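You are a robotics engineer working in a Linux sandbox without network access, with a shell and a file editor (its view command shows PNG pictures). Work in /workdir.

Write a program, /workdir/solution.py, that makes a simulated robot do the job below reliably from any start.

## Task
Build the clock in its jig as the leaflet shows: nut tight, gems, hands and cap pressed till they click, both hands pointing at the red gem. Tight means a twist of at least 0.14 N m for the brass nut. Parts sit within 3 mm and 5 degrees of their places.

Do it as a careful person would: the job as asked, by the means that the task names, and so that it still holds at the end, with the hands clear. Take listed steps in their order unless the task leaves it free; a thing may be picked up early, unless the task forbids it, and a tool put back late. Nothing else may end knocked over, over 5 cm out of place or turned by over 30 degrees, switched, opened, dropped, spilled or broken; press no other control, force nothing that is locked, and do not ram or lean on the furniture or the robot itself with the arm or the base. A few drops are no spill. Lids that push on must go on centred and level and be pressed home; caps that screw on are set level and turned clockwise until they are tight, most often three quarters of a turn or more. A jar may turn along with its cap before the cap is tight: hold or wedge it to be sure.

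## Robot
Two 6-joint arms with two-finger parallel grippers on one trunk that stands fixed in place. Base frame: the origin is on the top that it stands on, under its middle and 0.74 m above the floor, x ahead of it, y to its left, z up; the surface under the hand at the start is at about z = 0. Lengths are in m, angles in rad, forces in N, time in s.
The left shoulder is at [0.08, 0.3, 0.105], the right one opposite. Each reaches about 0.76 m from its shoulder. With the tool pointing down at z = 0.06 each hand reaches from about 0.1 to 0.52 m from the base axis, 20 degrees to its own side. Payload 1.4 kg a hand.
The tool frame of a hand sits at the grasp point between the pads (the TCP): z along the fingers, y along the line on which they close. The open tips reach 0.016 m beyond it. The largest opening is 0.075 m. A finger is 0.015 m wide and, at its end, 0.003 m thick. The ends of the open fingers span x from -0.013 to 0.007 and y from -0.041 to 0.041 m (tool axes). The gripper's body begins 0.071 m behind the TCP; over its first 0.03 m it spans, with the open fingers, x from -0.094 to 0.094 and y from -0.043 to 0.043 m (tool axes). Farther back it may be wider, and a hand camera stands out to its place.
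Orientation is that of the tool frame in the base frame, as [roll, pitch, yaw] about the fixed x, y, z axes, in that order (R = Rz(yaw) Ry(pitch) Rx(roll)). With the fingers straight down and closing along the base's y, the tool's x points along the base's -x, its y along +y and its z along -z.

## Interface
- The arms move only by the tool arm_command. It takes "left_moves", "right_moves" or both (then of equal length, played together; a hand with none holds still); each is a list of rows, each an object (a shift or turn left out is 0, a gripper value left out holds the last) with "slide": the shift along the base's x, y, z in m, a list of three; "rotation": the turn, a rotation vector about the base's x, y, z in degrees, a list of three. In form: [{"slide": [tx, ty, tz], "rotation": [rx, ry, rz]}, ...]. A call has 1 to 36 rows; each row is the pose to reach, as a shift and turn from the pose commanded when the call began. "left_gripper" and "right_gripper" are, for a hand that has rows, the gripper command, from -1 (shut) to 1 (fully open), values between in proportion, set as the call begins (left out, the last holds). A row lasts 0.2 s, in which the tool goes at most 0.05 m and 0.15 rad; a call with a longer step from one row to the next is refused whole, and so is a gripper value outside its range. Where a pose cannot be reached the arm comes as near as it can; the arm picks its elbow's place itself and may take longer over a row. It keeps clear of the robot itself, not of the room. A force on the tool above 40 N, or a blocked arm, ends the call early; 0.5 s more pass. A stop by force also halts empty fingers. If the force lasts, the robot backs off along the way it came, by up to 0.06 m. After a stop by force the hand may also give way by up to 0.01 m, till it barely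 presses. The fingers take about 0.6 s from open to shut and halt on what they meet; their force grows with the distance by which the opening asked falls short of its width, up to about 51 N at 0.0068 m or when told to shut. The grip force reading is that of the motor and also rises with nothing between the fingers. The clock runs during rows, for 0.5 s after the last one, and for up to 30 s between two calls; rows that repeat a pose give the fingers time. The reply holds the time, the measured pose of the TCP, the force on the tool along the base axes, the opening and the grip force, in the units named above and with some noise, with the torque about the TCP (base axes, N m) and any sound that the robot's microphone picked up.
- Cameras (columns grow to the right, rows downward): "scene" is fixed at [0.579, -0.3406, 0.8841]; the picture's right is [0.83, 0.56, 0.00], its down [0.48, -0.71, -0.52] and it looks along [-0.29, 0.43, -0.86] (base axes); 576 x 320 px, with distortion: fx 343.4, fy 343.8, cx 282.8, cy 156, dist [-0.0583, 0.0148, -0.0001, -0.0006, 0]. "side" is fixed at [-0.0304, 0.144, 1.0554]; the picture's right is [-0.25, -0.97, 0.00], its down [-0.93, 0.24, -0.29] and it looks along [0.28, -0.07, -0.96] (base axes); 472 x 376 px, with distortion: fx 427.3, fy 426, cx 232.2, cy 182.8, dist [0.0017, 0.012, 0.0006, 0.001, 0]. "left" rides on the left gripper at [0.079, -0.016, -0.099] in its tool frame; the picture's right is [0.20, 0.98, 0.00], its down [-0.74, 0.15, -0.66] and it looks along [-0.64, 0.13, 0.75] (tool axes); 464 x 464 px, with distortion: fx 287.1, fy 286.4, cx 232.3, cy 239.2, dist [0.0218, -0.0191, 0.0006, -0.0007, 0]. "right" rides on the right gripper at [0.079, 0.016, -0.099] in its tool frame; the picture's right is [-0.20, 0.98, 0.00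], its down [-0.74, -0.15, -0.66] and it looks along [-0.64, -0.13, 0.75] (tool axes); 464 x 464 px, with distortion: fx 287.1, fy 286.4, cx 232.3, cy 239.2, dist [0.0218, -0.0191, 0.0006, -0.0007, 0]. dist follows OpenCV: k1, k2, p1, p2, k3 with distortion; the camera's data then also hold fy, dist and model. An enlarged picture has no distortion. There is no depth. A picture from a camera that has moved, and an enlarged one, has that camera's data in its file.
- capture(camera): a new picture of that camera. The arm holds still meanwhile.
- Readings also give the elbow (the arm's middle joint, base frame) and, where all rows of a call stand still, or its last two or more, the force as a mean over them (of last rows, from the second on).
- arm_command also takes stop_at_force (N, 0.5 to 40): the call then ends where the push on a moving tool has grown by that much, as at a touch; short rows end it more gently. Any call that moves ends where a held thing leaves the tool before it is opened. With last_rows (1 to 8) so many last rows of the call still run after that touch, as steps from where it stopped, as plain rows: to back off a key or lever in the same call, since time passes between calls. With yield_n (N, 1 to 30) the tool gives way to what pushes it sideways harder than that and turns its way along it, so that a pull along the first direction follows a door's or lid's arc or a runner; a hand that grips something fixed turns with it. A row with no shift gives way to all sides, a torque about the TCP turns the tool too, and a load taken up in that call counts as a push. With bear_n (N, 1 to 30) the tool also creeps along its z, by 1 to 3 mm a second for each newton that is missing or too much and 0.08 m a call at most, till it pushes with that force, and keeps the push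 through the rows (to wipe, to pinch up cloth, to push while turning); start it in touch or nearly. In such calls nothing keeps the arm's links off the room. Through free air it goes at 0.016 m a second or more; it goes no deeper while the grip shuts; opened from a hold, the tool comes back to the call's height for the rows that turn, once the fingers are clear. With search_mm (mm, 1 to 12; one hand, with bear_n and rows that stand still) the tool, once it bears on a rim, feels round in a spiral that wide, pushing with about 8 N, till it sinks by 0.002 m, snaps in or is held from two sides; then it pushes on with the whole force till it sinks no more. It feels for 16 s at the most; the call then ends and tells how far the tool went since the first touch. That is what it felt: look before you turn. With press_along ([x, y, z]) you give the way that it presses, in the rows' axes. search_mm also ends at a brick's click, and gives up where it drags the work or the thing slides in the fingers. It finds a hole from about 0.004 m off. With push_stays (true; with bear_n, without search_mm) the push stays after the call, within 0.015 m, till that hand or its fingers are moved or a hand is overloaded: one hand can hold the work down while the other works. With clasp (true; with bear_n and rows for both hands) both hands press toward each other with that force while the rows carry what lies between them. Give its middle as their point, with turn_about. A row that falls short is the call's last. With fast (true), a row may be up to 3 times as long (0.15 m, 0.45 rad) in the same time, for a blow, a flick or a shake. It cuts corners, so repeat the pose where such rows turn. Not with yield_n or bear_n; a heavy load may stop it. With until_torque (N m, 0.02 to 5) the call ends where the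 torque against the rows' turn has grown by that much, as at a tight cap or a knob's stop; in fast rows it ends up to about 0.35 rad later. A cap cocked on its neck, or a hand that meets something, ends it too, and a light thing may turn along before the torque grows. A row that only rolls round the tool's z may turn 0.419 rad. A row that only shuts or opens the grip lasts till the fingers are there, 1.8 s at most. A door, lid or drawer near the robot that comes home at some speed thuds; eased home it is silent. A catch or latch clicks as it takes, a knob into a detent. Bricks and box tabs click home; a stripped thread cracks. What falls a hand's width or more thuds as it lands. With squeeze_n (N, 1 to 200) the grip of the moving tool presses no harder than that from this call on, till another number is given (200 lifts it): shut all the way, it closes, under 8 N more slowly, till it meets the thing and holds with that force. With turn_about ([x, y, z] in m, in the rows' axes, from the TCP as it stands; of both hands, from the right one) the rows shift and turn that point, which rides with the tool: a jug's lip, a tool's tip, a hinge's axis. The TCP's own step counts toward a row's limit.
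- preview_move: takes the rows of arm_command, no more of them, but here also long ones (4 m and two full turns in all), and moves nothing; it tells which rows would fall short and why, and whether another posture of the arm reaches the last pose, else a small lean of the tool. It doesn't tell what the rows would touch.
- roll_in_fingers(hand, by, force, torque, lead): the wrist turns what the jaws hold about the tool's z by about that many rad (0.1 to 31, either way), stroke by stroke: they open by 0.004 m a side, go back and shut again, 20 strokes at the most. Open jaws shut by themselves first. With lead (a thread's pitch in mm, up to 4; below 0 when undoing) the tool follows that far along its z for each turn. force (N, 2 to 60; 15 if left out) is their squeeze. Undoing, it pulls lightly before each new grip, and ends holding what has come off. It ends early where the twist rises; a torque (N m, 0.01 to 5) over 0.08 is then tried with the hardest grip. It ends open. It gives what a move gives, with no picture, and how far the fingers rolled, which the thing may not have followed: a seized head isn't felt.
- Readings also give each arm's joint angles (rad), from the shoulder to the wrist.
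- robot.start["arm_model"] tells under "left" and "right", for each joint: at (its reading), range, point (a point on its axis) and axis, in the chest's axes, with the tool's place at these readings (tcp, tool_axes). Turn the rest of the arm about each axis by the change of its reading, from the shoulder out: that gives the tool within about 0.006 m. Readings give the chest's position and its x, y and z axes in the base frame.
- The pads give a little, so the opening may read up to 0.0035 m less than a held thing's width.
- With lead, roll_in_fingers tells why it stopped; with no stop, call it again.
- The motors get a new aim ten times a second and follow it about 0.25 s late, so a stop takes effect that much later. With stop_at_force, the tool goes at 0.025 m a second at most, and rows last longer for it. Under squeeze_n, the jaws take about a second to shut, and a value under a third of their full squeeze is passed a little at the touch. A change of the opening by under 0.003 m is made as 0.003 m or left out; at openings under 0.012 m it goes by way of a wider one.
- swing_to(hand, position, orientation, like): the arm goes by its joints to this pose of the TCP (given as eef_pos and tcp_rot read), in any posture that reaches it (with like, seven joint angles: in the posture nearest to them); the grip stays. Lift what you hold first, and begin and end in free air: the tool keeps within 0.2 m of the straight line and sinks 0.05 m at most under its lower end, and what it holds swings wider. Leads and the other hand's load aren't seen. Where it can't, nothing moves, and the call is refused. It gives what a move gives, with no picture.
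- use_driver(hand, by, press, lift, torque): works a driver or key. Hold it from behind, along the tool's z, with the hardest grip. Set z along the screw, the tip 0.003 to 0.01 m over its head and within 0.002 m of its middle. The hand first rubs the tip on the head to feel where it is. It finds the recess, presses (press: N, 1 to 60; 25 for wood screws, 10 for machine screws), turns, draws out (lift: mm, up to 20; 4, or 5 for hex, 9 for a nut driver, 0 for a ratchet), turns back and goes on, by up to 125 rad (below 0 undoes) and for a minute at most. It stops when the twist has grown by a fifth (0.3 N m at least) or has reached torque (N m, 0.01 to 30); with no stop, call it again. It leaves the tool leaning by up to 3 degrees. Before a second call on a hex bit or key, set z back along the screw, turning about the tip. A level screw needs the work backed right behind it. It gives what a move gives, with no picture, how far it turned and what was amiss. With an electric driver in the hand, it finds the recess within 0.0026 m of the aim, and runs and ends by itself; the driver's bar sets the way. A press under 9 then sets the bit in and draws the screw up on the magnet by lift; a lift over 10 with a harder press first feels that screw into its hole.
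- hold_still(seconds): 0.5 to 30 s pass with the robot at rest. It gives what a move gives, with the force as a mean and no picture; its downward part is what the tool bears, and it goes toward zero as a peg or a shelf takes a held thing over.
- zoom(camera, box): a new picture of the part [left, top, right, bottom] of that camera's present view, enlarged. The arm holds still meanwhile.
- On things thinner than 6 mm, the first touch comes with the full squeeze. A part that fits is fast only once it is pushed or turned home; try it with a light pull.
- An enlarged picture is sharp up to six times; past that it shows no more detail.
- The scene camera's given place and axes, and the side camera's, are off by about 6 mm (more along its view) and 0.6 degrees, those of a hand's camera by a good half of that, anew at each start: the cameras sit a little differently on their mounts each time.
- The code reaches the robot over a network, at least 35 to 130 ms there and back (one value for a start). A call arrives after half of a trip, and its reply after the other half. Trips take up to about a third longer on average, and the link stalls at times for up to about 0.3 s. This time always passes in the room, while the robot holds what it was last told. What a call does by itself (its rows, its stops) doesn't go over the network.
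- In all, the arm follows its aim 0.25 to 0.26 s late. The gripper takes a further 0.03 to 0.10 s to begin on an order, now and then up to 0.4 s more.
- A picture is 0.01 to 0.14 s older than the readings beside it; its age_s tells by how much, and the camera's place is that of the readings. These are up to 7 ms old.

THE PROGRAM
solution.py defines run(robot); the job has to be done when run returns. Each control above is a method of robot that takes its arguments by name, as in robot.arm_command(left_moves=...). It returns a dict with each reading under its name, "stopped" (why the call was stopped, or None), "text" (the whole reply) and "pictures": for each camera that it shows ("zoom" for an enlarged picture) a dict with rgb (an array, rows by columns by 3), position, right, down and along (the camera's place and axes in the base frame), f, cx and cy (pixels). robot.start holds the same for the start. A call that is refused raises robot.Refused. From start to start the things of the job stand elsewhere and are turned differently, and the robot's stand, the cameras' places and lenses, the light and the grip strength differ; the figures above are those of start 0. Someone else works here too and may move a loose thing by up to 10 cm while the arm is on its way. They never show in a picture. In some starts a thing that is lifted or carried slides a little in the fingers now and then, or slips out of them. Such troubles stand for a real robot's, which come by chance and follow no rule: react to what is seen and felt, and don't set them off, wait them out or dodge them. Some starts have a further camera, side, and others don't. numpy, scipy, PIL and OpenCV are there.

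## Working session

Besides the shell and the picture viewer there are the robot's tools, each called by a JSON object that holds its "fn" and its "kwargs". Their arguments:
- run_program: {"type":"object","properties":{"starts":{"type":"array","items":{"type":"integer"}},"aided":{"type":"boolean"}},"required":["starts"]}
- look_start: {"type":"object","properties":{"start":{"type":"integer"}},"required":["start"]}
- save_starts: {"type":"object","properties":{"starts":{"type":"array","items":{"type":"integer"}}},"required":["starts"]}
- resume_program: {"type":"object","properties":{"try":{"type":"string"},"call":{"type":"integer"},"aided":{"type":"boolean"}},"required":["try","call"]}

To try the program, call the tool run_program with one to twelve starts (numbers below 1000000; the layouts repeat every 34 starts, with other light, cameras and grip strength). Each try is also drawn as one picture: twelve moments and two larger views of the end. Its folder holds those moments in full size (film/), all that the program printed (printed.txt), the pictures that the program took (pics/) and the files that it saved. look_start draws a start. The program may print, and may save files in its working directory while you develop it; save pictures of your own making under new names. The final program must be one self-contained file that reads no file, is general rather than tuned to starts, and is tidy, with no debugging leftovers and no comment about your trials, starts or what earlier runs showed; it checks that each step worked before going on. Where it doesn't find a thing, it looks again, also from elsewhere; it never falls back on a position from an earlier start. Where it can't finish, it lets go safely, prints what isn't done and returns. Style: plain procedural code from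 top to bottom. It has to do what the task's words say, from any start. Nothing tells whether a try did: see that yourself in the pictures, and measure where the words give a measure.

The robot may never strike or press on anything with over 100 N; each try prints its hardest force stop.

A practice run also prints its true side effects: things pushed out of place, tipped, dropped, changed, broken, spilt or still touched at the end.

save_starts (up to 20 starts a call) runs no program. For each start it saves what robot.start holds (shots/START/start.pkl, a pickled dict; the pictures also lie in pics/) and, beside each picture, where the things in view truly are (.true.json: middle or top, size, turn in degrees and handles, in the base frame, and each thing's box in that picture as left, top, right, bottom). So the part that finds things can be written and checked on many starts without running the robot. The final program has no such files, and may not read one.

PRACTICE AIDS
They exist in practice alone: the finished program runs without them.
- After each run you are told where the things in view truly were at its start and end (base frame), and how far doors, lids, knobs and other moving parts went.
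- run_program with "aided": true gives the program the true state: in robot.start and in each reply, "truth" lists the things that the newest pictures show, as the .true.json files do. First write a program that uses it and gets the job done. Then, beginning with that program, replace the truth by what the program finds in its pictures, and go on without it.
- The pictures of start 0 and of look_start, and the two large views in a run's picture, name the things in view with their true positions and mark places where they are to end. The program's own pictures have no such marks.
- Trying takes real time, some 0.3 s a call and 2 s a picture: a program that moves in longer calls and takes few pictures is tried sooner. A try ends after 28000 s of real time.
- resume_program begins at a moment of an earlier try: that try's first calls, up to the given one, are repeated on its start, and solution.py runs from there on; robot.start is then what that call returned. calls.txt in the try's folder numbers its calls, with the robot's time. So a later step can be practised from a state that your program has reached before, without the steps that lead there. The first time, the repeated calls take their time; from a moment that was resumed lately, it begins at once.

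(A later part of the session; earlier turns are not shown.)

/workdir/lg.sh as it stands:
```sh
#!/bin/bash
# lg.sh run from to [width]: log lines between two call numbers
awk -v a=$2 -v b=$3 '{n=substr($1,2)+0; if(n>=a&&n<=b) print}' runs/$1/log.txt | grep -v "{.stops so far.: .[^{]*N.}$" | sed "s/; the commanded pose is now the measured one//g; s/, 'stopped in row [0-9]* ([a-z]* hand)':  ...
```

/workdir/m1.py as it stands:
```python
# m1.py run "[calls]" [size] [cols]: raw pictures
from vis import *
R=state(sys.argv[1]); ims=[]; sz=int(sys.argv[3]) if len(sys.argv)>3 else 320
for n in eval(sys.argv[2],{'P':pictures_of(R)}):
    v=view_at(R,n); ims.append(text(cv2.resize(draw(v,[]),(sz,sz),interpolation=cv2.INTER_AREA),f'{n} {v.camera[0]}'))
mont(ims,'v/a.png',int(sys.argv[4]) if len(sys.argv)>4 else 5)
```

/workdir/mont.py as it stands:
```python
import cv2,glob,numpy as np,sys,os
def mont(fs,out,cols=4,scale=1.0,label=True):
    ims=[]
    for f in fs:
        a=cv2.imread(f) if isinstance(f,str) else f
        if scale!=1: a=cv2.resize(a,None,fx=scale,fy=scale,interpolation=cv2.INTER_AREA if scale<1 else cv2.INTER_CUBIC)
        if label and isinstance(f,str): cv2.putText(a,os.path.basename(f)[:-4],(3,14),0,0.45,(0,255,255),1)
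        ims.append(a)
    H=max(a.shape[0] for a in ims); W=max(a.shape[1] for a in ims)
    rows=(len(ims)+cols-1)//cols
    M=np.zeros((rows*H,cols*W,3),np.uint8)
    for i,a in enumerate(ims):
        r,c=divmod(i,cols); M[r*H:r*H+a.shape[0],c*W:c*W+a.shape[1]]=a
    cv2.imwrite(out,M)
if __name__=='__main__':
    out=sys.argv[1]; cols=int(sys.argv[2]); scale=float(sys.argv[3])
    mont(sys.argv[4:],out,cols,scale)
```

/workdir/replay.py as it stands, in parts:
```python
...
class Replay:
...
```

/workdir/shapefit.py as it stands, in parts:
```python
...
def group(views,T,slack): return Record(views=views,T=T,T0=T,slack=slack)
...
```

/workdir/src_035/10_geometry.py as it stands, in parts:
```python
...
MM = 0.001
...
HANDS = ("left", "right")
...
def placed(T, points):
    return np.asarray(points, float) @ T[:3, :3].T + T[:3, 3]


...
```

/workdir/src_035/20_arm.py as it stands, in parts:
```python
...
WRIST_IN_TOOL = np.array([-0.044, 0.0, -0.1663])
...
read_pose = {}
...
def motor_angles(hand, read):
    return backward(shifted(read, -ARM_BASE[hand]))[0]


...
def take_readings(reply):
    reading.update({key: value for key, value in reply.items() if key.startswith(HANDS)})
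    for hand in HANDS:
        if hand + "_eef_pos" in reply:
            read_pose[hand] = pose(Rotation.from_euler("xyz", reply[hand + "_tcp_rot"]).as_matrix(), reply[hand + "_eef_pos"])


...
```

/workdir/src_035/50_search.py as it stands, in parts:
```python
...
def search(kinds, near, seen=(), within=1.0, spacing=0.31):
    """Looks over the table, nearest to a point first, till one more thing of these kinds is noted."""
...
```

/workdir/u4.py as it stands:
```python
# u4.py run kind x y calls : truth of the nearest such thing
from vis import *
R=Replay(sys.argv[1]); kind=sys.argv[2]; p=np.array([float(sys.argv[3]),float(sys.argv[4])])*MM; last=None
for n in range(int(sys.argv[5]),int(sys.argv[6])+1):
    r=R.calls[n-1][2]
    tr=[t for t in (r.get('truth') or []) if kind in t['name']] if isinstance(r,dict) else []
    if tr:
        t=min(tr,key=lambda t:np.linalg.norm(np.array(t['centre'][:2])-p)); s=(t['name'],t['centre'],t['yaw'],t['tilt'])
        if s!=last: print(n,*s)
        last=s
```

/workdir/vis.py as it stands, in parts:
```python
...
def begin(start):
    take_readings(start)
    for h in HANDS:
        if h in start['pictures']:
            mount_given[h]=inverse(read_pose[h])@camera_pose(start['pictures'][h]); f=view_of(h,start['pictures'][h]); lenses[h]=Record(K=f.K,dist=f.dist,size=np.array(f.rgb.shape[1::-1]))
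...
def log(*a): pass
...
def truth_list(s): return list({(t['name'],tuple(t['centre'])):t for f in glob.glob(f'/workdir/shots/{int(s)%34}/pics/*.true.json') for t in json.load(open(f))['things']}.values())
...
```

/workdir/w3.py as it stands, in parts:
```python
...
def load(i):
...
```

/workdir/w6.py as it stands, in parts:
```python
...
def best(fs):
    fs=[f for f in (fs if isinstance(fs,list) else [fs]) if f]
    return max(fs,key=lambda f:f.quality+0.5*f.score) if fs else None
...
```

```bash
cd /workdir && cat > z4.py <<'E'
import re,glob,numpy as np,collections
from vis import truth_list
seen=collections.defaultdict(list)
for f in sorted(glob.glob('runs/0[23][0-9]_*/log.txt')):
    s=int(f.split('start')[1].split('/')[0])%34
    for l in open(f):
        if '] survey [' in l or '] plan ' in l:
            for k,x,y in re.findall(r"\('([a-z ]+)', '\(([-\d.]+) ([-\d.]+)",l)+re.findall(r"plan ([a-z ]+) \(([-\d.]+) ([-\d.]+)",l): seen[s].append((k,float(x),float(y)))
for s in range(34):
    for t in truth_list(s): seen[s].append(('T '+t['name'],t['centre'][0]*1000,t['centre'][1]*1000))
    out={}
    for k,x,y in seen[s]:
        d=min(np.hypot(x-60,y-300),np.hypot(x-60,y+300)); e=np.hypot(x,y)
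        if (d<150 or e<110) and ('gem' in k or 'cap' in k or 'move' in k): out[(round(x/25),round(y/25))]='%s(%d,%d) d%d e%d'%(k,x,y,d,e)
    print(s,len([1 for t in truth_list(s) if 'gem' in t['name']]),*out.values(),sep='  ')
E
python3 z4.py; grep -c "leant" runs/03*/log.txt | grep -v ":0"; grep -h "leant" runs/03*/log.txt | cut -c1-200 | head -20
```

```text
0  8
1  8  T green gem(69,-82) d218 e107  blue gem(105,20) d283 e107
2  8  movement(186,367) d143 e411  blue gem(100,30) d272 e105
3  8
4  8
5  9
6  8  green gem(154,194) d142 e248  T green gem(164,197) d146 e256
7  8  red gem(102,31) d271 e106  T clock movement(173,398) d149 e433
8  8  T blue gem(158,223) d124 e273  T pink gem(197,291) d137 e351
9  8
10  8  T green gem(96,40) d262 e104  T pink gem(189,298) d129 e352
11  8
12  8
13  8  movement(115,162) d147 e199  blue gem(97,48) d254 e108  green gem(77,-33) d266 e84  movement(115,161) d149 e198  T green gem(92,-32) d269 e97
14  8  green gem(91,-17) d283 e93  T clock movement(135,194) d129 e236  blue gem(80,49) d251 e94
15  8  T blue gem(163,241) d118 e290  T pink gem(143,289) d83 e322
16  8  T green gem(87,-4) d297 e87
17  8  green gem(180,244) d132 e304  T pink gem(121,183) d131 e219
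18  8  green gem(108,0) d303 e108
19  8  movement(130,205) d117 e243  T clock movement(146,217) d119 e261
20  8
21  8
22  8  T clock movement(127,166) d149 e209
23  8  blue gem(60,64) d235 e88  T blue gem(73,59) d241 e93
24  8  T blue gem(96,-8) d294 e96
25  8
26  8
27  8  movement(169,206) d143 e266  red gem(107,-5) d297 e107
28  8
29  8  T blue gem(67,166) d134 e179
30  8  T pink gem(109,200) d111 e227
31  8  T pink gem(93,26) d275 e96  T clock movement(195,360) d147 e409
32  9  T pink gem(202,265) d146 e333
33  8
runs/034_start11/log.txt:4
runs/035_start49/log.txt:8
[391 1304s]   > arm_command {} {'the left forearm leant on something, up to 10 N': '', 'left hand out of rea': ": the arm would meet the robot's body; short by 0.003 m and 0.017 rad)"}
[393 1311s]   > arm_command {} {'the left forearm leant on something, up to 10 N': ''}
[871 2803s]   > arm_command {} {'the left forearm leant on something, up to 4 N': ''}
[873 2809s]   > arm_command {} {'the left forearm leant on something, up to 4 N': ''}
[1472 3477s]   > arm_command {} {'the left forearm leant on something, up to 16 N': '', 'stops so far': '1, the hardest at 43 N', 'left hand out of rea': ": the arm would meet the robot's body; short 
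[1474 3482s]   > arm_command {} {'the left forearm leant on something, up to 14 N': '', 'stops so far': '1, the hardest at 43 N'}
[1650 3748s]   > arm_command {} {'the left forearm leant on something, up to 18 N': '', 'stops so far': '1, the hardest at 43 N', 'left hand out of rea': ": the arm would meet the robot's body; short 
[1652 3753s]   > arm_command {} {'the left forearm leant on something, up to 15 N': '', 'stops so far': '1, the hardest at 43 N'}
[1873 4130s]   > arm_command {} {'the left forearm leant on something, up to 17 N': '', 'stops so far': '1, the hardest at 43 N', 'left hand out of rea': ": the arm would meet the robot's body; short 
[1875 4135s]   > arm_command {} {'the left forearm leant on something, up to 16 N': '', 'stops so far': '1, the hardest at 43 N'}
[2230 4595s]   > arm_command {} {'the left forearm leant on something, up to 17 N': '', 'stops so far': '1, the hardest at 43 N', 'left hand out of rea': ": the arm would meet the robot's body; short 
[2232 4599s]   > arm_command {} {'the left forearm leant on something, up to 13 N': '', 'stops so far': '1, the hardest at 43 N'}
```

```bash
cd /workdir && cat > z5.py <<'E'
from vis import *
for run,ns in (('035_start49',(1470,1472,1474,1650,1164,1279,1373)),('034_start11',(389,391,393,871,873))):
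    R=Replay(run)
    for n in ns:
        c=R.calls[n-1]; r=c[2]
        if 'left_eef_pos' not in r: r=R.calls[n-2][2]
        take_readings(r); T=read_pose['left']
        print(run,n,c[0],np.round(T[:3,3]/MM),'q',np.round(motor_angles('left',T),2),'elbow',np.round(np.array(r['left_elbow'])/MM),'wrist',np.round(placed(T,WRIST_IN_TOOL)/MM),'cam',np.round(placed(T,[.095,0,-.115])/MM),[k for k in r if 'leant' in k])
E
python3 z5.py; ls runs/035_start49/film
```

```text
035_start49 1470 capture [240. 490. 109.] q [ 0.83  0.17  1.72  1.3  -0.01  0.04] elbow [104. 347. 365.] wrist [272. 530. 273.] cam [181. 423. 227.] []
035_start49 1472 arm_command [ 24. 162. 119.] q [-1.97 -0.21  2.07  1.43  0.02 -0.4 ] elbow [ 74. 332. 363.] wrist [-20. 110. 277.] cam [ 83. 212. 246.] ['the left forearm leant on something, up to 16 N']
035_start49 1474 arm_command [348.  99. 106.] q [-0.6   0.35  1.47  1.19 -0.02  0.02] elbow [152. 237. 353.] wrist [368.  90. 277.] cam [258. 160. 208.] ['the left forearm leant on something, up to 14 N']
035_start49 1650 arm_command [ 26. 161. 117.] q [-1.96 -0.21  2.08  1.42  0.02 -0.42] elbow [ 73. 333. 363.] wrist [-18. 110. 275.] cam [ 85. 211. 244.] ['the left forearm leant on something, up to 18 N']
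035_start49 1164 arm_command [167. 305.  64.] q [ 0.83 -0.36  2.49  1.25 -0.33  0.54] elbow [ 10. 246. 352.] wrist [160. 409. 200.] cam [140. 262. 204.] []
035_start49 1279 arm_command [161. 296.  53.] q [ 0.77 -0.18  2.49  1.24 -0.32  0.51] elbow [ 41. 281. 365.] wrist [179. 415. 176.] cam [147. 272. 200.] []
035_start49 1373 arm_command [161. 288.  88.] q [-0.56 -0.77  2.45  1.28  0.12 -0.54] elbow [-78. 386. 296.] wrist [145. 247. 254.] cam [ 93. 371. 191.] []
034_start11 389 arm_command [ 59. 608. 176.] q [ 1.56  0.14  1.46  1.34  0.02 -0.01] elbow [ 60. 356. 367.] wrist [ 62. 617. 348.] cam [ 59. 491. 270.] []
034_start11 391 arm_command [ 24. 157. 109.] q [-1.99 -0.21  2.11  1.38  0.04 -0.43] elbow [ 74. 331. 363.] wrist [-24. 111. 268.] cam [ 84. 207. 236.] ['the left forearm leant on something, up to 10 N']
034_start11 393 arm_command [234. 507. 169.] q [ 0.85  0.03  1.6   1.36  0.02 -0.1 ] elbow [ 79. 322. 369.] wrist [251. 516. 340.] cam [155. 429. 269.] ['the left forearm leant on something, up to 10 N']
034_start11 871 arm_command [ 23. 159. 107.] q [-2.   -0.2   2.11  1.37  0.04 -0.42] elbow [ 74. 330. 364.] wrist [-27. 112. 265.] cam [ 82. 207. 235.] ['the left forearm leant on something, up to 4 N']
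034_start11 873 arm_command [413.  29. 102.] q [-0.65  0.55  1.22  1.05 -0.02 -0.03] elbow [185. 205. 330.] wrist [405.  38. 273.] cam [315. 110. 180.] ['the left forearm leant on something, up to 4 N']
00_0s.png
01_58s.png
02_176s.png
03_284s.png
04_440s.png
05_681s.png
06_1043s.png
07_1292s.png
08_1593s.png
09_1965s.png
10_2690s.png
11_3103s.png
```

View /workdir/runs/035_start49/film.png

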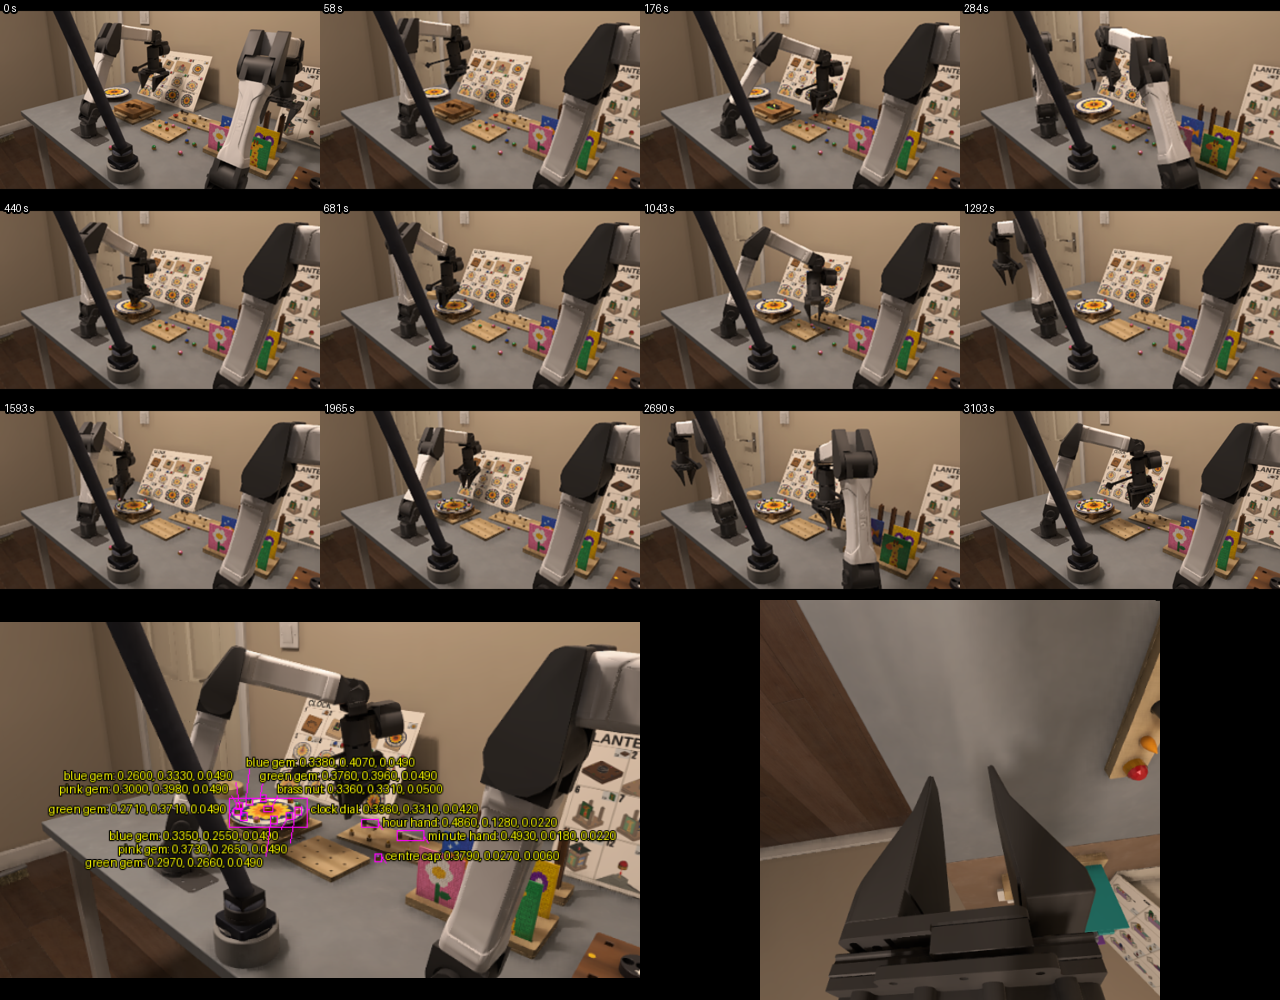

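```bash
cd /workdir && cat > z6.py <<'E'
from vis import *
for s in range(0,34,2):
    st=pickle.load(open(f'shots/{s}/start.pkl','rb')); p=st['pictures']
    print(s,np.round(p['side']['position'],2) if 'side' in p else None,np.round(p['scene']['position'],2),end=' | ')
print()
near=[]
for d in sorted(glob.glob('runs/03[345]_start*')):
    R=Replay(d[5:]); best={}
    for i,c in enumerate(R.calls):
        r=c[2]
        if isinstance(r,dict) and 'left_eef_pos' in r:
            take_readings(r)
            for h in HANDS:
                w=placed(read_pose[h],WRIST_IN_TOOL); dd=np.hypot(*w[:2])
                if dd<best.get(h,(9,))[0]: best[h]=(dd,np.round(w/MM).tolist(),i+1)
    near+=[(round(v[0]*1000),d[5:],h,*v[1:]) for h,v in best.items() if v[0]<.17]
for n in sorted(near): print(n)
E
python3 z6.py; python3 mont.py v/a.png 3 1 shots/{0,1,2,3,4,15}/pics/000_scene.png
```

```text
0 [-0.03  0.14  1.06] [ 0.58 -0.34  0.88] | 2 [-0.12  0.36  1.07] [-0.42 -0.52  0.42] | 4 [0.18 1.05 0.37] [-0.36 -0.43  0.52] | 6 [0.09 1.15 0.51] [-0.25 -0.43  0.77] | 8 [0.02 1.1  0.43] [-0.24 -0.4   0.79] | 10 [ 0.47 -0.45  0.87] [-0.26 -0.56  0.56] | 12 [0.07 0.96 0.37] [ 0.35 -0.75  0.35] | 14 [0.32 0.93 0.56] [-0.12 -0.41  0.85] | 16 [-0.1  -1.05  0.49] [-0.09 -0.45  0.82] | 18 [ 0.25 -0.74  0.48] [-0.38 -0.43  0.64] | 20 [-0.09  0.08  1.  ] [-0.3   0.7   0.44] | 22 [-0.12 -1.04  0.54] [-0.37 -0.38  0.68] | 24 [-0.44 -0.87  0.48] [-0.23  0.57  0.77] | 26 [0.12 0.26 1.09] [-0.17 -0.4   0.74] | 28 [ 0.12 -0.72  0.34] [-0.12 -0.33  0.86] | 30 [-0.06  0.27  1.02] [-0.05 -0.36  0.85] | 32 [-0.11  1.14  0.43] [-0.27 -0.65  0.43] | 
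(89, '035_start43', 'right', [82.0, -35.0, 284.0], 610)
(91, '034_start14', 'left', [91.0, -2.0, 332.0], 547)
(93, '033_start14', 'left', [92.0, 14.0, 195.0], 500)
(94, '034_start24', 'right', [67.0, -66.0, 284.0], 675)
(95, '034_start21', 'left', [83.0, 47.0, 203.0], 538)
(95, '035_start47', 'right', [93.0, -20.0, 280.0], 1264)
(97, '033_start17', 'left', [85.0, 47.0, 277.0], 1294)
(97, '033_start30', 'left', [86.0, 45.0, 203.0], 541)
(98, '034_start26', 'right', [89.0, -41.0, 270.0], 896)
(99, '034_start13', 'right', [77.0, -62.0, 286.0], 649)
(102, '035_start49', 'right', [72.0, -72.0, 274.0], 1916)
(104, '034_start5', 'left', [86.0, 59.0, 216.0], 413)
(105, '033_start10', 'right', [84.0, -63.0, 279.0], 1118)
(105, '034_start33', 'left', [97.0, -41.0, 175.0], 375)
(106, '033_start31', 'right', [105.0, -14.0, 379.0], 63)
(106, '034_start13', 'left', [-17.0, 105.0, 280.0], 642)
(107, '034_start33', 'right', [65.0, -85.0, 275.0], 1574)
(108, '033_start14', 'right', [106.0, -21.0, 282.0], 1061)
(108, '033_start25', 'right', [67.0, -85.0, 277.0], 1119)
(108, '034_start11', 'right', [92.0, -57.0, 274.0], 171)
(108, '035_start44', 'left', [107.0, 10.0, 187.0], 472)
(109, '033_start17', 'right', [89.0, -64.0, 282.0], 1228)
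(109, '035_start41', 'left', [108.0, -14.0, 204.0], 289)
(111, '033_start3', 'left', [89.0, 67.0, 278.0], 49)
(111, '034_start25', 'left', [65.0, 90.0, 212.0], 765)
(111, '034_start26', 'left', [95.0, 57.0, 272.0], 864)
(111, '035_start49', 'left', [-18.0, 110.0, 275.0], 1650)
(112, '035_start67', 'right', [65.0, -91.0, 273.0], 110)
(113, '034_start11', 'left', [-24.0, 111.0, 268.0], 391)
(114, '033_start30', 'right', [73.0, -88.0, 279.0], 818)
(114, '035_start38', 'left', [95.0, -62.0, 212.0], 736)
(115, '035_start102', 'right', [92.0, -68.0, 284.0], 810)
(116, '034_start22', 'right', [52.0, -103.0, 272.0], 71)
(116, '035_start45', 'left', [116.0, 4.0, 209.0], 670)
(117, '035_start37', 'left', [19.0, 116.0, 147.0], 539)
(118, '033_start4', 'left', [109.0, -44.0, 207.0], 647)
(119, '033_start3', 'right', [-22.0, -117.0, 267.0], 79)
(119, '035_start47', 'left', [93.0, 75.0, 271.0], 746)
(120, '034_start18', 'left', [87.0, -83.0, 207.0], 433)
(120, '035_start50', 'left', [114.0, -37.0, 215.0], 638)
(121, '034_start24', 'left', [94.0, 75.0, 276.0], 875)
(121, '035_start67', 'left', [121.0, -7.0, 355.0], 103)
(124, '035_start43', 'left', [95.0, 81.0, 280.0], 221)
(127, '034_start22', 'left', [89.0, 90.0, 277.0], 231)
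(128, '033_start31', 'left', [82.0, 99.0, 271.0], 59)
(130, '033_start10', 'left', [100.0, 83.0, 260.0], 859)
(132, '034_start25', 'right', [106.0, 79.0, 139.0], 1018)
(133, '034_start14', 'right', [133.0, 8.0, 302.0], 51)
(134, '033_start25', 'left', [131.0, -25.0, 160.0], 92)
(135, '035_start52', 'left', [105.0, -86.0, 206.0], 525)
(143, '035_start102', 'left', [138.0, 38.0, 280.0], 795)
(151, '034_start23', 'left', [108.0, 106.0, 193.0], 350)
(154, '035_start38', 'right', [134.0, 77.0, 132.0], 860)
(156, '033_start9', 'right', [142.0, 64.0, 214.0], 1049)
(157, '034_start5', 'right', [141.0, -70.0, 344.0], 7)
(157, '035_start50', 'right', [141.0, -69.0, 344.0], 7)
(158, '033_start16', 'left', [143.0, 67.0, 344.0], 10)
(158, '033_start28', 'left', [143.0, 68.0, 343.0], 10)
(158, '034_start18', 'right', [143.0, -67.0, 343.0], 7)
(158, '035_start37', 'right', [142.0, -70.0, 343.0], 7)
(159, '033_start16', 'right', [143.0, -70.0, 342.0], 7)
(159, '033_start4', 'right', [142.0, -72.0, 343.0], 7)
(159, '035_start45', 'right', [142.0, -72.0, 344.0], 7)
(160, '033_start9', 'left', [144.0, 69.0, 344.0], 10)
(160, '034_start21', 'right', [143.0, -71.0, 344.0], 7)
(160, '035_start41', 'right', [59.0, 148.0, 212.0], 477)
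(160, '035_start44', 'right', [143.0, -71.0, 344.0], 7)
(161, '033_start15', 'left', [145.0, 70.0, 344.0], 10)
(161, '033_start15', 'right', [144.0, -73.0, 343.0], 7)
(161, '033_start28', 'right', [144.0, -71.0, 344.0], 7)
(161, '034_start23', 'right', [144.0, -71.0, 344.0], 7)
(161, '035_start52', 'right', [145.0, -71.0, 343.0], 7)
```

View /workdir/v/a.png

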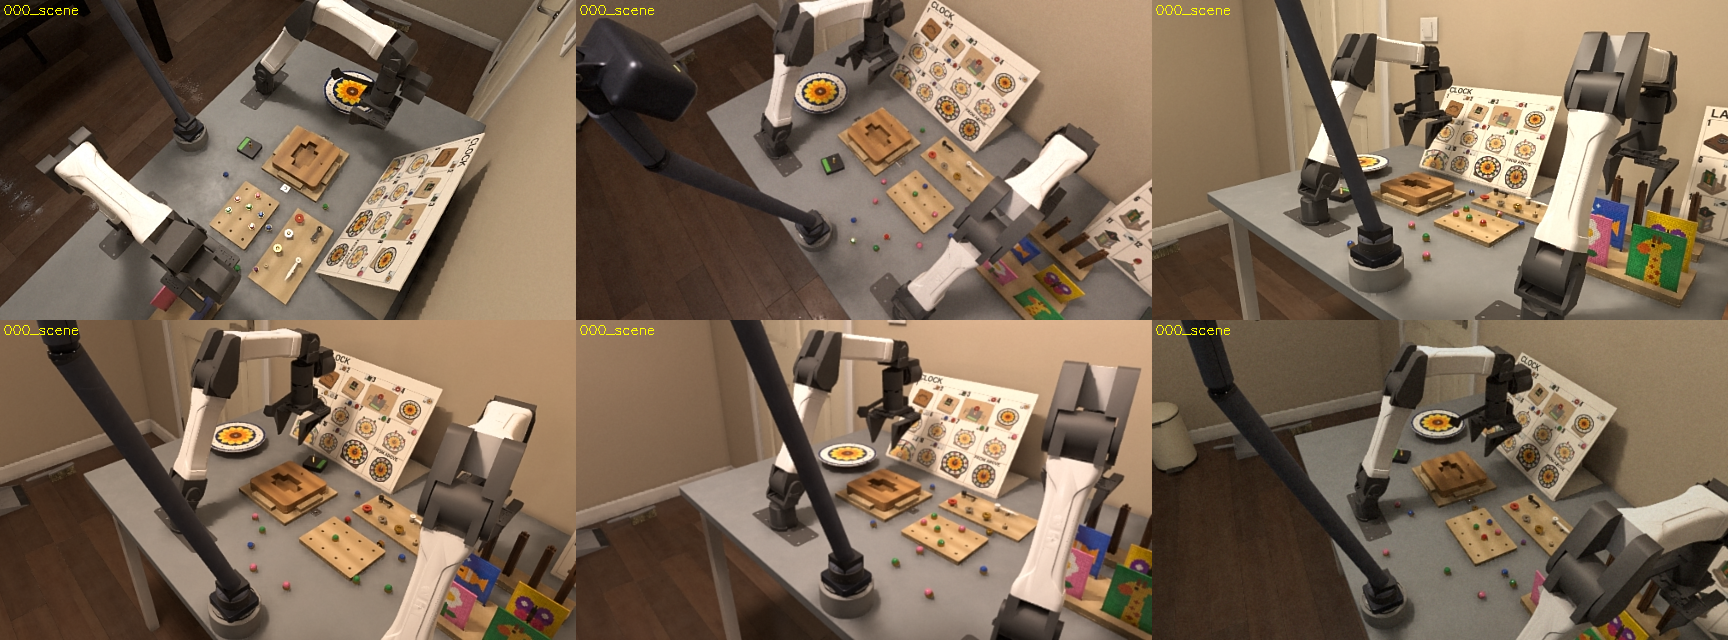

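```bash
cd /workdir && for s in 44 37 38 50 52; do for n in $(grep "in the way" runs/035_start$s/log.txt | grep -v set_in | sed -E 's/^\[([0-9]+).*/\1/'); do echo "== $s $n"; ./lg.sh 035_start$s $((n-16)) $n 200 | grep -v preview | tail -4; done; done
```

```text
== 44 672
[665 2402s] plan pink gem (375.4 89.5 4.1 y-52.5 t30.7) left (378.8 85.1 23.4 y127.5 t179.3) lean 30.0 direct True rough False 0.57 gap 31.0
[668 2407s] inspect left pink gem (375.6 89.0 2.6 y-45.4 t30.0) q 0.69 s 0.87 moved [0.3,-0.3,-1.5] sunk 1.5
[669 2408s] things 23
[672 2413s] TROUBLE pink gem something is in the way of the left hand
== 44 678
[673 2415s] plan pink gem (375.6 89.0 4.1 y-45.4 t30.0) left (379.2 85.2 23.5 y134.1 t180.0) lean 30.0 direct True rough False 0.65 gap 31.0
[674 2416s] inspect left pink gem (375.5 89.0 4.1 y-45.7 t30.2) q 0.7 s 0.88 moved [-0.0,0.0,0.0] sunk -0.05
[675 2418s] things 23
[678 2422s] TROUBLE pink gem something is in the way of the left hand
== 44 685
[679 2424s] plan pink gem (375.5 89.0 4.1 y-45.7 t30.2) left (379.2 85.2 23.4 y134.3 t179.8) lean 30.0 direct True rough False 1.15 gap 31.0
[680 2425s] inspect left pink gem (376.1 89.8 4.2 y-45.3 t30.4) q 0.69 s 0.87 moved [0.6,0.8,0.1] sunk -0.15
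[681 2427s] things 23
[685 2433s] TROUBLE pink gem something is in the way of the left hand
== 37 677
[670 2351s] plan green gem (244.9 -94.5 4.0 y3.3 t0.3) left (244.8 -94.1 22.8 y91.7 t174.7) lean 5.0 direct True rough False -0.12 gap 31.0
[672 2356s] inspect left green gem (245.4 -94.1 3.5 y1.5 t0.3) q 0.62 s 0.7 moved [0.5,0.4,-0.5] sunk 0.5
[673 2358s] things 24
[677 2364s] TROUBLE green gem something is in the way of the left hand
== 38 629
[620 2007s] in hand green gem q 0.78 s 0.72 r[0.3,0.2,0.1] s[0.4,-0.2,-0.5] [0.3,0.0,12.7]
[620 2007s] off [1.5,2.3,17.7] 0.44
[629 2057s] TROUBLE in set_in something is in the way of the left hand True
[629 2057s] TROUBLE green gem something is in the way of the left hand
== 50 502
[501 1727s] in hand blue gem q 0.49 s 0.53 r[-0.4,-17.8,-0.0] s[0.1,0.1,-3.7] [-1.2,0.2,14.2]
[501 1727s] off [-3.1,0.1,14.4] 17.43
[502 1738s] TROUBLE in set_in something is in the way of the left hand True
[502 1738s] TROUBLE blue gem something is in the way of the left hand
== 52 659
[651 2155s] inspect right gem (272.6 -62.4 23.1 y-47.4 t116.9) q 0.68 s 0.9 moved [0.2,-1.2,0.4] sunk -0.35
[651 2157s] plan gem (272.6 -62.4 22.8 y-47.4 t116.9) right (270.1 -59.5 32.2 y-75.0 t180.0) lean 0.0 direct False rough True 3.71 gap 33.0
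[654 2164s] inspect right gem (272.6 -61.8 21.8 y-47.9 t116.8) q 0.67 s 0.9 moved [0.0,0.7,-1.0] sunk 0.98
[659 2175s] TROUBLE green gem something is in the way of the right hand
```

```bash
cd /workdir && grep -n -B8 -m2 "stopped" runs/035_start41/log.txt | cut -c1-230 | tail -22; echo; grep -B6 -m1 "stopped in" runs/035_start49/log.txt | cut -c1-230;  grep -c "stopped in" runs/035_start4[19]/log.txt; grep "above\|too much\|force" runs/035_start4[19]/log.txt | cut -c1-250 | head
```

```text
10-[53 298s]   > preview_move {} {'every row is in reach': ''}
11-[53 298s] plan movement (164.7 411.3 0.2 y83.2 t0.2) left (164.8 411.3 35.2 y-171.8 t179.8) lean 0.0 direct True rough False 0.09 gap 28.0
12-[56 303s] inspect left movement (164.0 411.7 0.4 y83.2 t0.6) q 0.64 s 0.78 moved [-0.9, 0.3, 0.2] sunk -0.01
13-[57 304s]   > preview_move {} {'every row is in reach': ''}
14-[59 306s] arrived True r[0.3, -0.1, -0.1] s[0.6, 0.5, -0.5]
15-[60 309s] gap movement 7 6.4
16-[61 311s] gap movement 200 6.4
17-[63 313s] in hand movement q 0.66 s 0.78 r[-0.8, 0.1, -0.0] s[0.2, 0.4, -0.2] [-0.3, 0.0, 10.3]
18:[64 315s]   > arm_command {} {'stopped': 'stopped in row 8 (left hand): the held thing left the tool; the commanded pose is now the measured one', 'stopped in row 8 (left hand)': 'the held thing left the tool; the commanded pos
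19:[64 315s] TROUBLE movement stopped in row 8 (left hand): the held thing left the tool; the commanded pose is now the measured one

[237 785s] nut turned 208.94 None [1.8, 0.4, 0.7] [0.0, -0.06, 0.02]
[241 821s] nut turned 208.71 None [0.6, 1.0, 0.2] [-0.03, -0.05, 0.04]
[246 862s] nut turned 208.84 None [1.0, -0.7, 6.6] [-0.09, -0.03, 0.04]
[251 903s] nut turned 208.72 None [1.5, 1.9, -0.4] [-0.01, -0.06, 0.06]
[256 942s] nut turned 208.95 None [1.4, 0.1, -0.2] [-0.02, -0.07, 0.06]
[261 982s] nut turned 209.01 None [2.8, 1.1, 0.0] [-0.02, 0.0, 0.06]
[266 1015s]   > arm_command {'until_torque': 0.1} {'stopped': 'stopped in row 19 (left hand): the torque grew by the amount asked; the commanded pose is now the measured one', 'stopped in row 19 (left hand)': 'the torque grew by t
runs/035_start41/log.txt:8
runs/035_start49/log.txt:5
runs/035_start41/log.txt:[680 2291s]   > arm_command {'bear_n': 28, 'press_along': [0, 0, -1]} {'stopped': 'stopped in row 5 (left hand): the force on the tool passed its limit at 41 N (the readings are from after the stop); the commanded pose is now
runs/035_start41/log.txt:[696 2334s]   > arm_command {'bear_n': 28, 'press_along': [0, 0, -1]} {'stopped': 'stopped in row 6 (left hand): the force on the tool passed its limit at 41 N (the readings are from after the stop); the commanded pose is now
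runs/035_start49/log.txt:[307 1136s]   > arm_command {'bear_n': 1, 'press_along': [0, 0, -1]} {'stopped': 'stopped in row 1 (left hand): the force on the tool passed its limit at 43 N (the readings are from after the stop); the commanded pose is now 
runs/035_start49/log.txt:    views = list(filter(None, [look_from_above(hand, spot)]))
runs/035_start49/log.txt:  File "solution.py", line 1182, in look_from_above
```

```bash
cd /workdir && cat > z7.py <<'E'
# z7.py run from to: commanded vs. done
from vis import *
R=Replay(sys.argv[1]); begin(R.start); prev={}
for n in range(max(int(sys.argv[2])-15,1),int(sys.argv[3])+1):
    c=R.calls[n-1]; r=c[2]
    if c[0]=='arm_command' and isinstance(r,dict):
        take_readings(r); h='left' if 'left_moves' in c[1] else 'right'; p=read_pose[h][:3,3]/MM
        if n>=int(sys.argv[2]): print(n,h[0],len(c[1][h+'_moves']),'ask',np.round(np.array(c[1][h+'_moves'][-1]['slide'])/MM,1),'did',np.round(p-prev.get(h,p),1),'at',np.round(p,1),'F',r[h+'_contact_force'],'gap',round(r[h+'_finger_gap']*1000,1),{k:v for k,v in c[1].items() if k in('bear_n','squeeze_n')} or '',r.get('heard') or '', (r['stopped'] or '')[28:70])
        prev[h]=p
E
python3 z7.py 035_start44 666 692; echo; python3 z7.py 035_start37 673 684; echo; python3 z7.py 035_start38 617 631; echo;  python3 z7.py 035_start52 654 660; python3 m1.py 035_start44 "[668,669,674,680,681]" 380 5
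```

```text
666 l 3 ask [0. 0. 0.] did [-0.2 -0.9  0.7] at [374.1 265.8  92.2] F [-1.1, 0.8, -1.3] gap 31.0 {'squeeze_n': 200}  
667 l 11 ask [  -4.9 -174.2  -48.4] did [  -7.  -174.5  -46.1] at [367.1  91.3  46.1] F [1.0, 0.4, 1.5] gap 31.0   
670 l 4 ask [  2.8  -0.4 -13.7] did [  3.6   0.4 -14.4] at [370.7  91.7  31.7] F [-2.5, 0.7, 0.4] gap 31.0   
671 l 4 ask [ -1.   -0.3 -11.2] did [-1.7  0.9 -5.2] at [369.   92.6  26.5] F [2.5, -1.8, 14.5] gap 30.9   
672 l 3 ask [ 0.7 -1.2 -6. ] did [-0.9 -0.2 -1.3] at [368.1  92.4  25.2] F [3.4, -1.2, 23.2] gap 30.9   
673 l 5 ask [ 0.3 -0.2 29.9] did [ 3.7 -2.7 17.6] at [371.8  89.7  42.8] F [-1.9, 1.8, -0.9] gap 31.0   
676 l 4 ask [ -2.    1.3 -11.2] did [-2.5  1.3 -8.7] at [369.3  91.   34.1] F [1.1, 0.1, 0.7] gap 31.0   
677 l 4 ask [  0.4   0.4 -13.5] did [-1.2  1.4 -7.5] at [368.1  92.4  26.6] F [3.0, -1.2, 16.3] gap 30.9   
678 l 3 ask [ 1.6 -1.  -6. ] did [ 0.   0.2 -1.2] at [368.1  92.6  25.4] F [1.7, -0.8, 22.5] gap 30.9   
679 l 5 ask [ 0.3 -0.2 29.9] did [ 4.6 -2.6 15.6] at [372.7  90.   41. ] F [-0.5, -0.4, -2.0] gap 31.0   
682 l 3 ask [-2.1  1.5 -8.7] did [-3.6  2.2 -7.7] at [369.1  92.2  33.3] F [1.9, -1.5, 0.9] gap 31.0   
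683 l 4 ask [  1.3  -0.1 -12.5] did [-0.6 -0.1 -6.3] at [368.5  92.1  27. ] F [3.4, -1.6, 10.5] gap 31.0   
684 l 3 ask [ 1.9  0.  -6.2] did [ 0.5  0.7 -1.2] at [369.   92.8  25.8] F [2.8, -1.4, 18.4] gap 31.0   
685 l 3 ask [ 1.4 -0.7 -5. ] did [-1.1  0.1 -1.4] at [367.9  92.9  24.4] F [2.7, -1.5, 24.7] gap 31.0   
686 l 5 ask [ 0.3 -0.2 29.9] did [ 6.4 -3.8 14.4] at [374.3  89.1  38.8] F [-1.0, 0.4, -0.8] gap 31.0   
687 l 3 ask [-3.7  2.9  3.9] did [-2.8  2.8  2.9] at [371.5  91.9  41.7] F [0.5, -0.4, -1.3] gap 31.0   
690 r 3 ask [0. 0. 0.] did [0. 0. 0.] at [  61.3 -607.6  175. ] F [-0.4, -0.8, 0.1] gap 30.9 {'squeeze_n': 200}  
691 l 30 ask [-311.6  516.7  134.3] did [-312.   519.9  137.5] at [ 59.5 611.8 179.2] F [0.1, 1.3, 0.2] gap 31.0   
692 r 36 ask [314.3 660.5  76.1] did [314.4 659.3  75.3] at [375.7  51.7 250.3] F [0.6, 0.5, 1.4] gap 30.9   

674 l 3 ask [-0.5  1.6 -9.5] did [-0.8  3.8 -9.7] at [242.6 -86.9  36.5] F [-1.2, 4.4, -0.9] gap 30.8   
675 l 4 ask [  0.5  -1.  -12.2] did [ 0.2  1.3 -6.5] at [242.8 -85.6  30. ] F [0.1, -2.5, 12.9] gap 30.4   
676 l 3 ask [ 0.3 -2.3 -5.7] did [-0.2  0.2 -1.2] at [242.6 -85.4  28.8] F [-1.4, 1.9, 15.9] gap 30.4   
677 l 3 ask [ 0.5 -2.5 -4.5] did [ 1.2  0.4 -1. ] at [243.8 -85.   27.8] F [-1.8, 0.0, 23.6] gap 30.4   
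678 l 5 ask [ 0.4  0.1 30. ] did [  1.  -10.1  16.1] at [244.8 -95.1  43.9] F [-2.4, 2.4, -2.2] gap 30.8   
679 l 3 ask [-1.5  7.2  2.4] did [-2.9  5.7 -0.1] at [241.9 -89.4  43.8] F [1.5, -3.0, -1.0] gap 30.8   
682 l 3 ask [ 2.8  0.7 -6.3] did [ 1.3  1.9 -3.7] at [243.2 -87.5  40.1] F [1.1, -1.8, 0.8] gap 30.8   
683 l 3 ask [ 1.9  0.2 -2.9] did [ 2.   0.4 -2.8] at [245.2 -87.1  37.3] F [-0.4, -0.9, 1.2] gap 30.8   
684 l 4 ask [ -0.2  -0.2 -12. ] did [-0.7  1.8 -7. ] at [244.5 -85.3  30.3] F [0.3, -2.1, 11.1] gap 30.4   

618 l 23 ask [253.5 180.7  37.5] did [252.5 180.9  39.6] at [400.8 199.2  76.3] F [-3.4, 2.0, -1.3] gap 14.9   
621 l 4 ask [  2.1  -1.4 -10.6] did [ 0.7 -0.6 -8.5] at [401.5 198.6  67.8] F [-1.5, -0.8, 3.2] gap 14.5   
622 l 3 ask [ 1.8 -2.2 -2.3] did [-0.1 -1.4 -0.3] at [401.4 197.2  67.5] F [-2.8, 0.5, 6.4] gap 14.5   
623 l 3 ask [ 1.9 -0.8 -2. ] did [-0.1  1.  -0.3] at [401.3 198.2  67.2] F [-0.5, -2.2, 12.7] gap 14.5   
624 l 3 ask [ 2.  -1.8 -1.7] did [ 0.3 -0.1 -0.4] at [401.6 198.1  66.8] F [-4.0, -2.6, 11.8] gap 14.5   
625 l 3 ask [ 1.7 -1.7 -1.3] did [-0.1  0.  -0.1] at [401.5 198.1  66.7] F [-1.8, -2.3, 16.5] gap 14.5   
626 l 3 ask [ 1.8 -1.7 -1.2] did [-0.2 -0.2  0. ] at [401.3 197.9  66.7] F [-2.9, -1.3, 17.1] gap 14.5   
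627 l 3 ask [ 2.  -1.5 -1.2] did [ 0.  -0.4 -0.2] at [401.3 197.5  66.5] F [-3.4, -1.7, 16.7] gap 14.5   
628 l 3 ask [ 2.  -1.1 -1. ] did [ 0.4  0.1 -0.2] at [401.7 197.6  66.3] F [-5.3, -1.8, 18.7] gap 14.5   
629 l 3 ask [ 1.6 -1.2 -0.8] did [ 0.3  0.3 -0.3] at [402.  197.9  66. ] F [-4.8, -1.7, 21.8] gap 14.5   
630 l 5 ask [ 0.5  0.  29.9] did [ 16.5 -11.2  15.9] at [418.5 186.7  81.9] F [0.4, 0.2, -0.5] gap 14.5   
631 l 7 ask [-15.    9.2  -9. ] did [-15.1   6.8  -5.7] at [403.4 193.5  76.2] F [-0.3, 0.3, 0.7] gap 14.5   

655 r 4 ask [  0.6   2.8 -12.2] did [  1.7   3.4 -11. ] at [273.6 -74.7  45. ] F [-0.8, -0.3, 1.0] gap 33.0   
656 r 3 ask [-2.2 -0.2 -1.1] did [-2.  -0.1 -1.6] at [271.6 -74.8  43.4] F [0.5, -1.4, 1.6] gap 33.0   
657 r 4 ask [ -0.3  -0.1 -11.4] did [-1.6 -2.1 -7.3] at [270.  -76.9  36.1] F [0.7, 2.6, 12.3] gap 32.7   
658 r 3 ask [ 1.3  2.  -4.1] did [-0.4  0.  -0.8] at [269.6 -76.9  35.3] F [0.0, 1.6, 18.1] gap 32.7   
659 r 3 ask [ 1.7  2.  -3.3] did [-0.5 -1.1 -1.3] at [269.1 -78.   34. ] F [-0.6, 2.8, 23.7] gap 33.0   
660 r 5 ask [ 0.2  0.1 29.9] did [ 5.6  7.6 17.1] at [274.7 -70.4  51.1] F [-0.4, -0.1, -1.6] gap 33.0   
```

View /workdir/v/a.png

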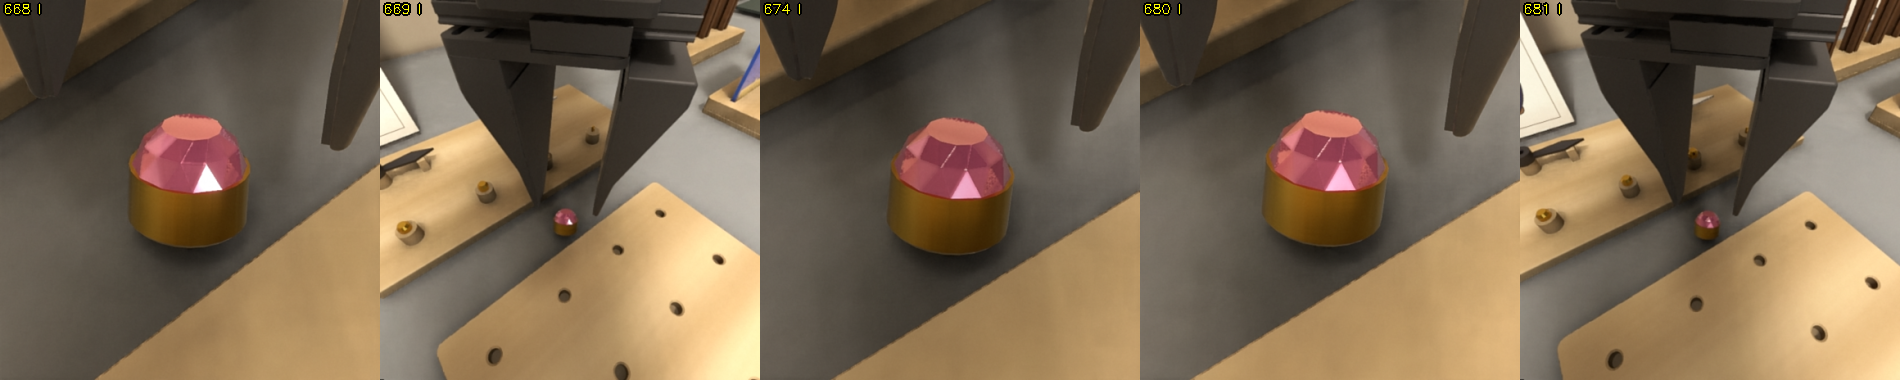

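```bash
cd /workdir && ./lg.sh 035_start38 600 660 150 | grep -v preview; python3 u4.py 035_start38 green 400 192 612 650 | cut -c1-60
```

```text
[600 1967s] rubbed to [-0.6,0.8,0.6] [-2.4,-0.3,6.0]
[603 1981s] host dial q 0.49 r[-0.0,0.3,0.7] s[-1.5,0.3,1.4]
[604 1981s] lies green gem (-0.3 0.8 2.3 y-0.3 t0.4) 0.72 0.88
[604 1981s] placed True
[604 1981s] CHECKPOINT green gem
[605 1982s] plan green gem (147.1 3.6 4.1 y119.9 t31.0) left (142.6 11.6 19.9 y119.8 t149.0) lean 0.0 direct True rough False 0.32 gap 31.0
[608 1988s] inspect left green gem (148.3 0.6 4.6 y120.6 t30.9) q 0.76 s 0.77 moved [1.1,-3.0,0.5] sunk -0.49
[609 1989s] things 25
[613 1993s] arrived True r[0.2,-0.1,-0.4] s[-0.6,0.4,0.1]
[614 1995s] gap green gem 7 15.8
[615 1997s] gap green gem 200 14.9
[617 1999s] in hand green gem q 0.69 s 0.55 r[3.6,-2.5,0.5] s[-0.4,-0.2,-1.5] [0.5,0.0,12.3]
[619 2007s] host dial q 0.56 r[0.1,-0.0,-0.2] s[1.5,-2.4,-2.0]
[620 2007s] in hand green gem q 0.78 s 0.72 r[0.3,0.2,0.1] s[0.4,-0.2,-0.5] [0.3,0.0,12.7]
[620 2007s] off [1.5,2.3,17.7] 0.44
[629 2057s] TROUBLE in set_in something is in the way of the left hand True
[629 2057s] TROUBLE green gem something is in the way of the left hand
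[633 2066s] host dial q 0.55 r[0.2,-0.2,0.3] s[0.8,0.6,0.7]
[634 2067s] in hand green gem q 0.7 s 0.81 r[0.2,1.8,0.3] s[0.3,-0.3,4.1] [-0.2,-0.1,17.6]
[634 2067s] off [-1.2,1.2,6.7] 1.79
[636 2071s] settled [0.1,-0.2,6.1]
[640 2081s] host dial q 0.56 r[-0.2,0.1,-0.2] s[0.4,-0.5,-0.3]
[641 2082s] in hand green gem q 0.73 s 0.78 r[0.3,0.4,0.1] s[-0.1,-0.1,0.3] [-0.9,-0.1,18.7]
[641 2082s] gauge left [4.3,6.3,3.2] [0.2,-0.7,2.6]
[643 2086s] host dial q 0.56 r[-0.0,0.0,0.0] s[0.1,-0.1,0.2]
[644 2087s] in hand green gem q 0.73 s 0.79 r[0.3,-0.2,-0.0] s[-0.1,0.0,0.1] [-1.0,0.0,18.9]
[644 2087s] off [3.2,4.3,6.6] 0.12
[645 2088s] settled [1.1,-0.1,13.3]
[646 2089s] host dial q 0.54 r[0.0,-0.0,0.1] s[-0.2,-0.1,-0.2]
[647 2089s] in hand green gem q 0.73 s 0.79 r[0.2,-0.1,0.1] s[-0.0,-0.0,0.1] [-1.1,0.0,19.0]
[647 2089s] off [-0.2,-0.6,13.7] 0.29
[649 2093s] settled [-0.2,0.7,6.6]
[650 2102s] touched at [1.6,-0.1,0.8] [-1.8,-0.4,4.4]
[651 2109s] rubbed to [0.4,0.5,0.6] [-2.0,0.6,5.5]
[652 2123s]   > arm_command {'bear_n': 28,} {'heard': 'snap'}
[652 2123s] pressed to [2.9,2.1,-6.3] [-2.2,-3.4,27.5]
[653 2131s] relaxed to [1.6,-0.2,-0.7] [-3.2,-1.2,5.1]
[656 2136s] host dial q 0.54 r[-0.1,-0.0,0.2] s[-0.7,0.4,0.2]
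[657 2137s] lies green gem (0.8 -0.0 2.5 y-2.1 t0.9) 0.71 0.86
[657 2137s] placed True
[657 2137s] CHECKPOINT green gem
[660 2139s] plan pink gem (214.5 -5.3 4.0 y-1.0 t0.2) left (214.6 -5.6 22.3 y111.9 t179.8) lean 0.0 direct True rough False 0.01 gap 31.0
612 green gem [0.374, 0.296, 0.049] -46.0 0
618 green gem [0.401, 0.194, 0.065] 107.0 5
621 green gem [0.401, 0.192, 0.053] 105.0 3
622 green gem [0.401, 0.192, 0.053] 104.0 4
623 green gem [0.401, 0.192, 0.053] 104.0 3
624 green gem [0.401, 0.192, 0.053] 104.0 4
625 green gem [0.401, 0.192, 0.053] 104.0 3
626 green gem [0.401, 0.192, 0.053] 105.0 3
630 green gem [0.419, 0.18, 0.066] 105.0 1
631 green gem [0.403, 0.187, 0.061] 113.0 1
632 green gem [0.403, 0.19, 0.055] 114.0 2
635 green gem [0.401, 0.194, 0.054] 115.0 2
636 green gem [0.404, 0.192, 0.055] 115.0 1
637 green gem [0.4, 0.194, 0.057] 114.0 1
638 green gem [0.398, 0.195, 0.057] 114.0 1
639 green gem [0.396, 0.195, 0.053] 114.0 1
642 green gem [0.399, 0.194, 0.055] 114.0 1
645 green gem [0.404, 0.192, 0.063] 114.0 1
648 green gem [0.402, 0.193, 0.058] 114.0 1
649 green gem [0.404, 0.192, 0.056] 114.0 1
650 green gem [0.404, 0.192, 0.05] 114.0 0
```

```bash
cd /workdir && cat > z8.py <<'E'
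# statistics of set-in attempts for gems/hands/cap
import re,glob,sys,collections
C=collections.Counter(); 
for f in sorted(sum((glob.glob('runs/%s_*/log.txt'%a) for a in sys.argv[1:]),[])):
    L=[l for l in open(f) if 'preview' not in l]; out=[]; hand='?'
    for i,l in enumerate(L):
        m=re.search(r'\] inspect (left|right)',l)
        if m: hand=m.group(1)[0]
        if '] touched at' in l:
            s=''
            for k in L[i+1:]:
                if 'rubbed' in k: s+='r'
                elif 'pressed to' in k: s+='p'
                elif 'pressed on top' in k: s+='T'
                elif "'heard'" in k: s+='S' if 'snap' in k else ''; s+='X' if 'pop' in k else ''
                elif 'TROUBLE' in k: s+='!'; break
                elif 'CHECKPOINT' in k: break
            C[hand+':'+s]+=1
            if '!' in s or 'X' in s or 'T' in s: out.append(l.split()[0][1:]+hand+':'+s)
    print(f.split('/')[1],*out)
print(C.most_common())
E
python3 z8.py 035
```

```text
035_start102 579r:rprprp! 625r:p!
035_start37 527l:rrr! 920l:prprpST 965l:SpXrSpXrSpXST
035_start38 778l:SpXrpS
035_start41 673l:prprpST 827l:prprpST
035_start43
035_start44 284l:rprprpST 520l:rprprp! 818l:rr!
035_start45 608r:rprprpST
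035_start47 389r:prprp! 464l:prSpXrSpXST 528r:prprp! 612l:prprpST
035_start49 392l:prprpST 532l:rp! 563l:rprprp! 919l:rprprp!
035_start50 378r:prprp! 531l:rp! 600l:rprprpTST 925l:prprpST
035_start52 339l:rSpXrprpST 492l:rprprpST 738l:prprpST 844l:rprprpST
035_start67
[('l:Sp', 62), ('l:rSp', 26), ('r:rSp', 8), ('l:rprSp', 7), ('l:prprpST', 7), ('r:Sp', 6), ('l:', 5), ('l:prSp', 3), ('l:rprprpST', 3), ('l:rpSr', 3), ('l:rprprp!', 3), ('r:prprp!', 3), ('l:rprprSp', 2), ('l:r', 2), ('l:rp!', 2), ('r:rprprp!', 1), ('r:p!', 1), ('l:rrr!', 1), ('l:SpXrSpXrSpXST', 1), ('l:SpXrpS', 1), ('l:pS', 1), ('l:rr!', 1), ('l:rrSp', 1), ('r:rprprpST', 1), ('l:rSr', 1), ('l:prSpXrSpXST', 1), ('l:rprprpS', 1), ('l:rprprpTST', 1), ('l:rSpXrprpST', 1), ('r:rprSp', 1), ('l:prprpS', 1)]
```

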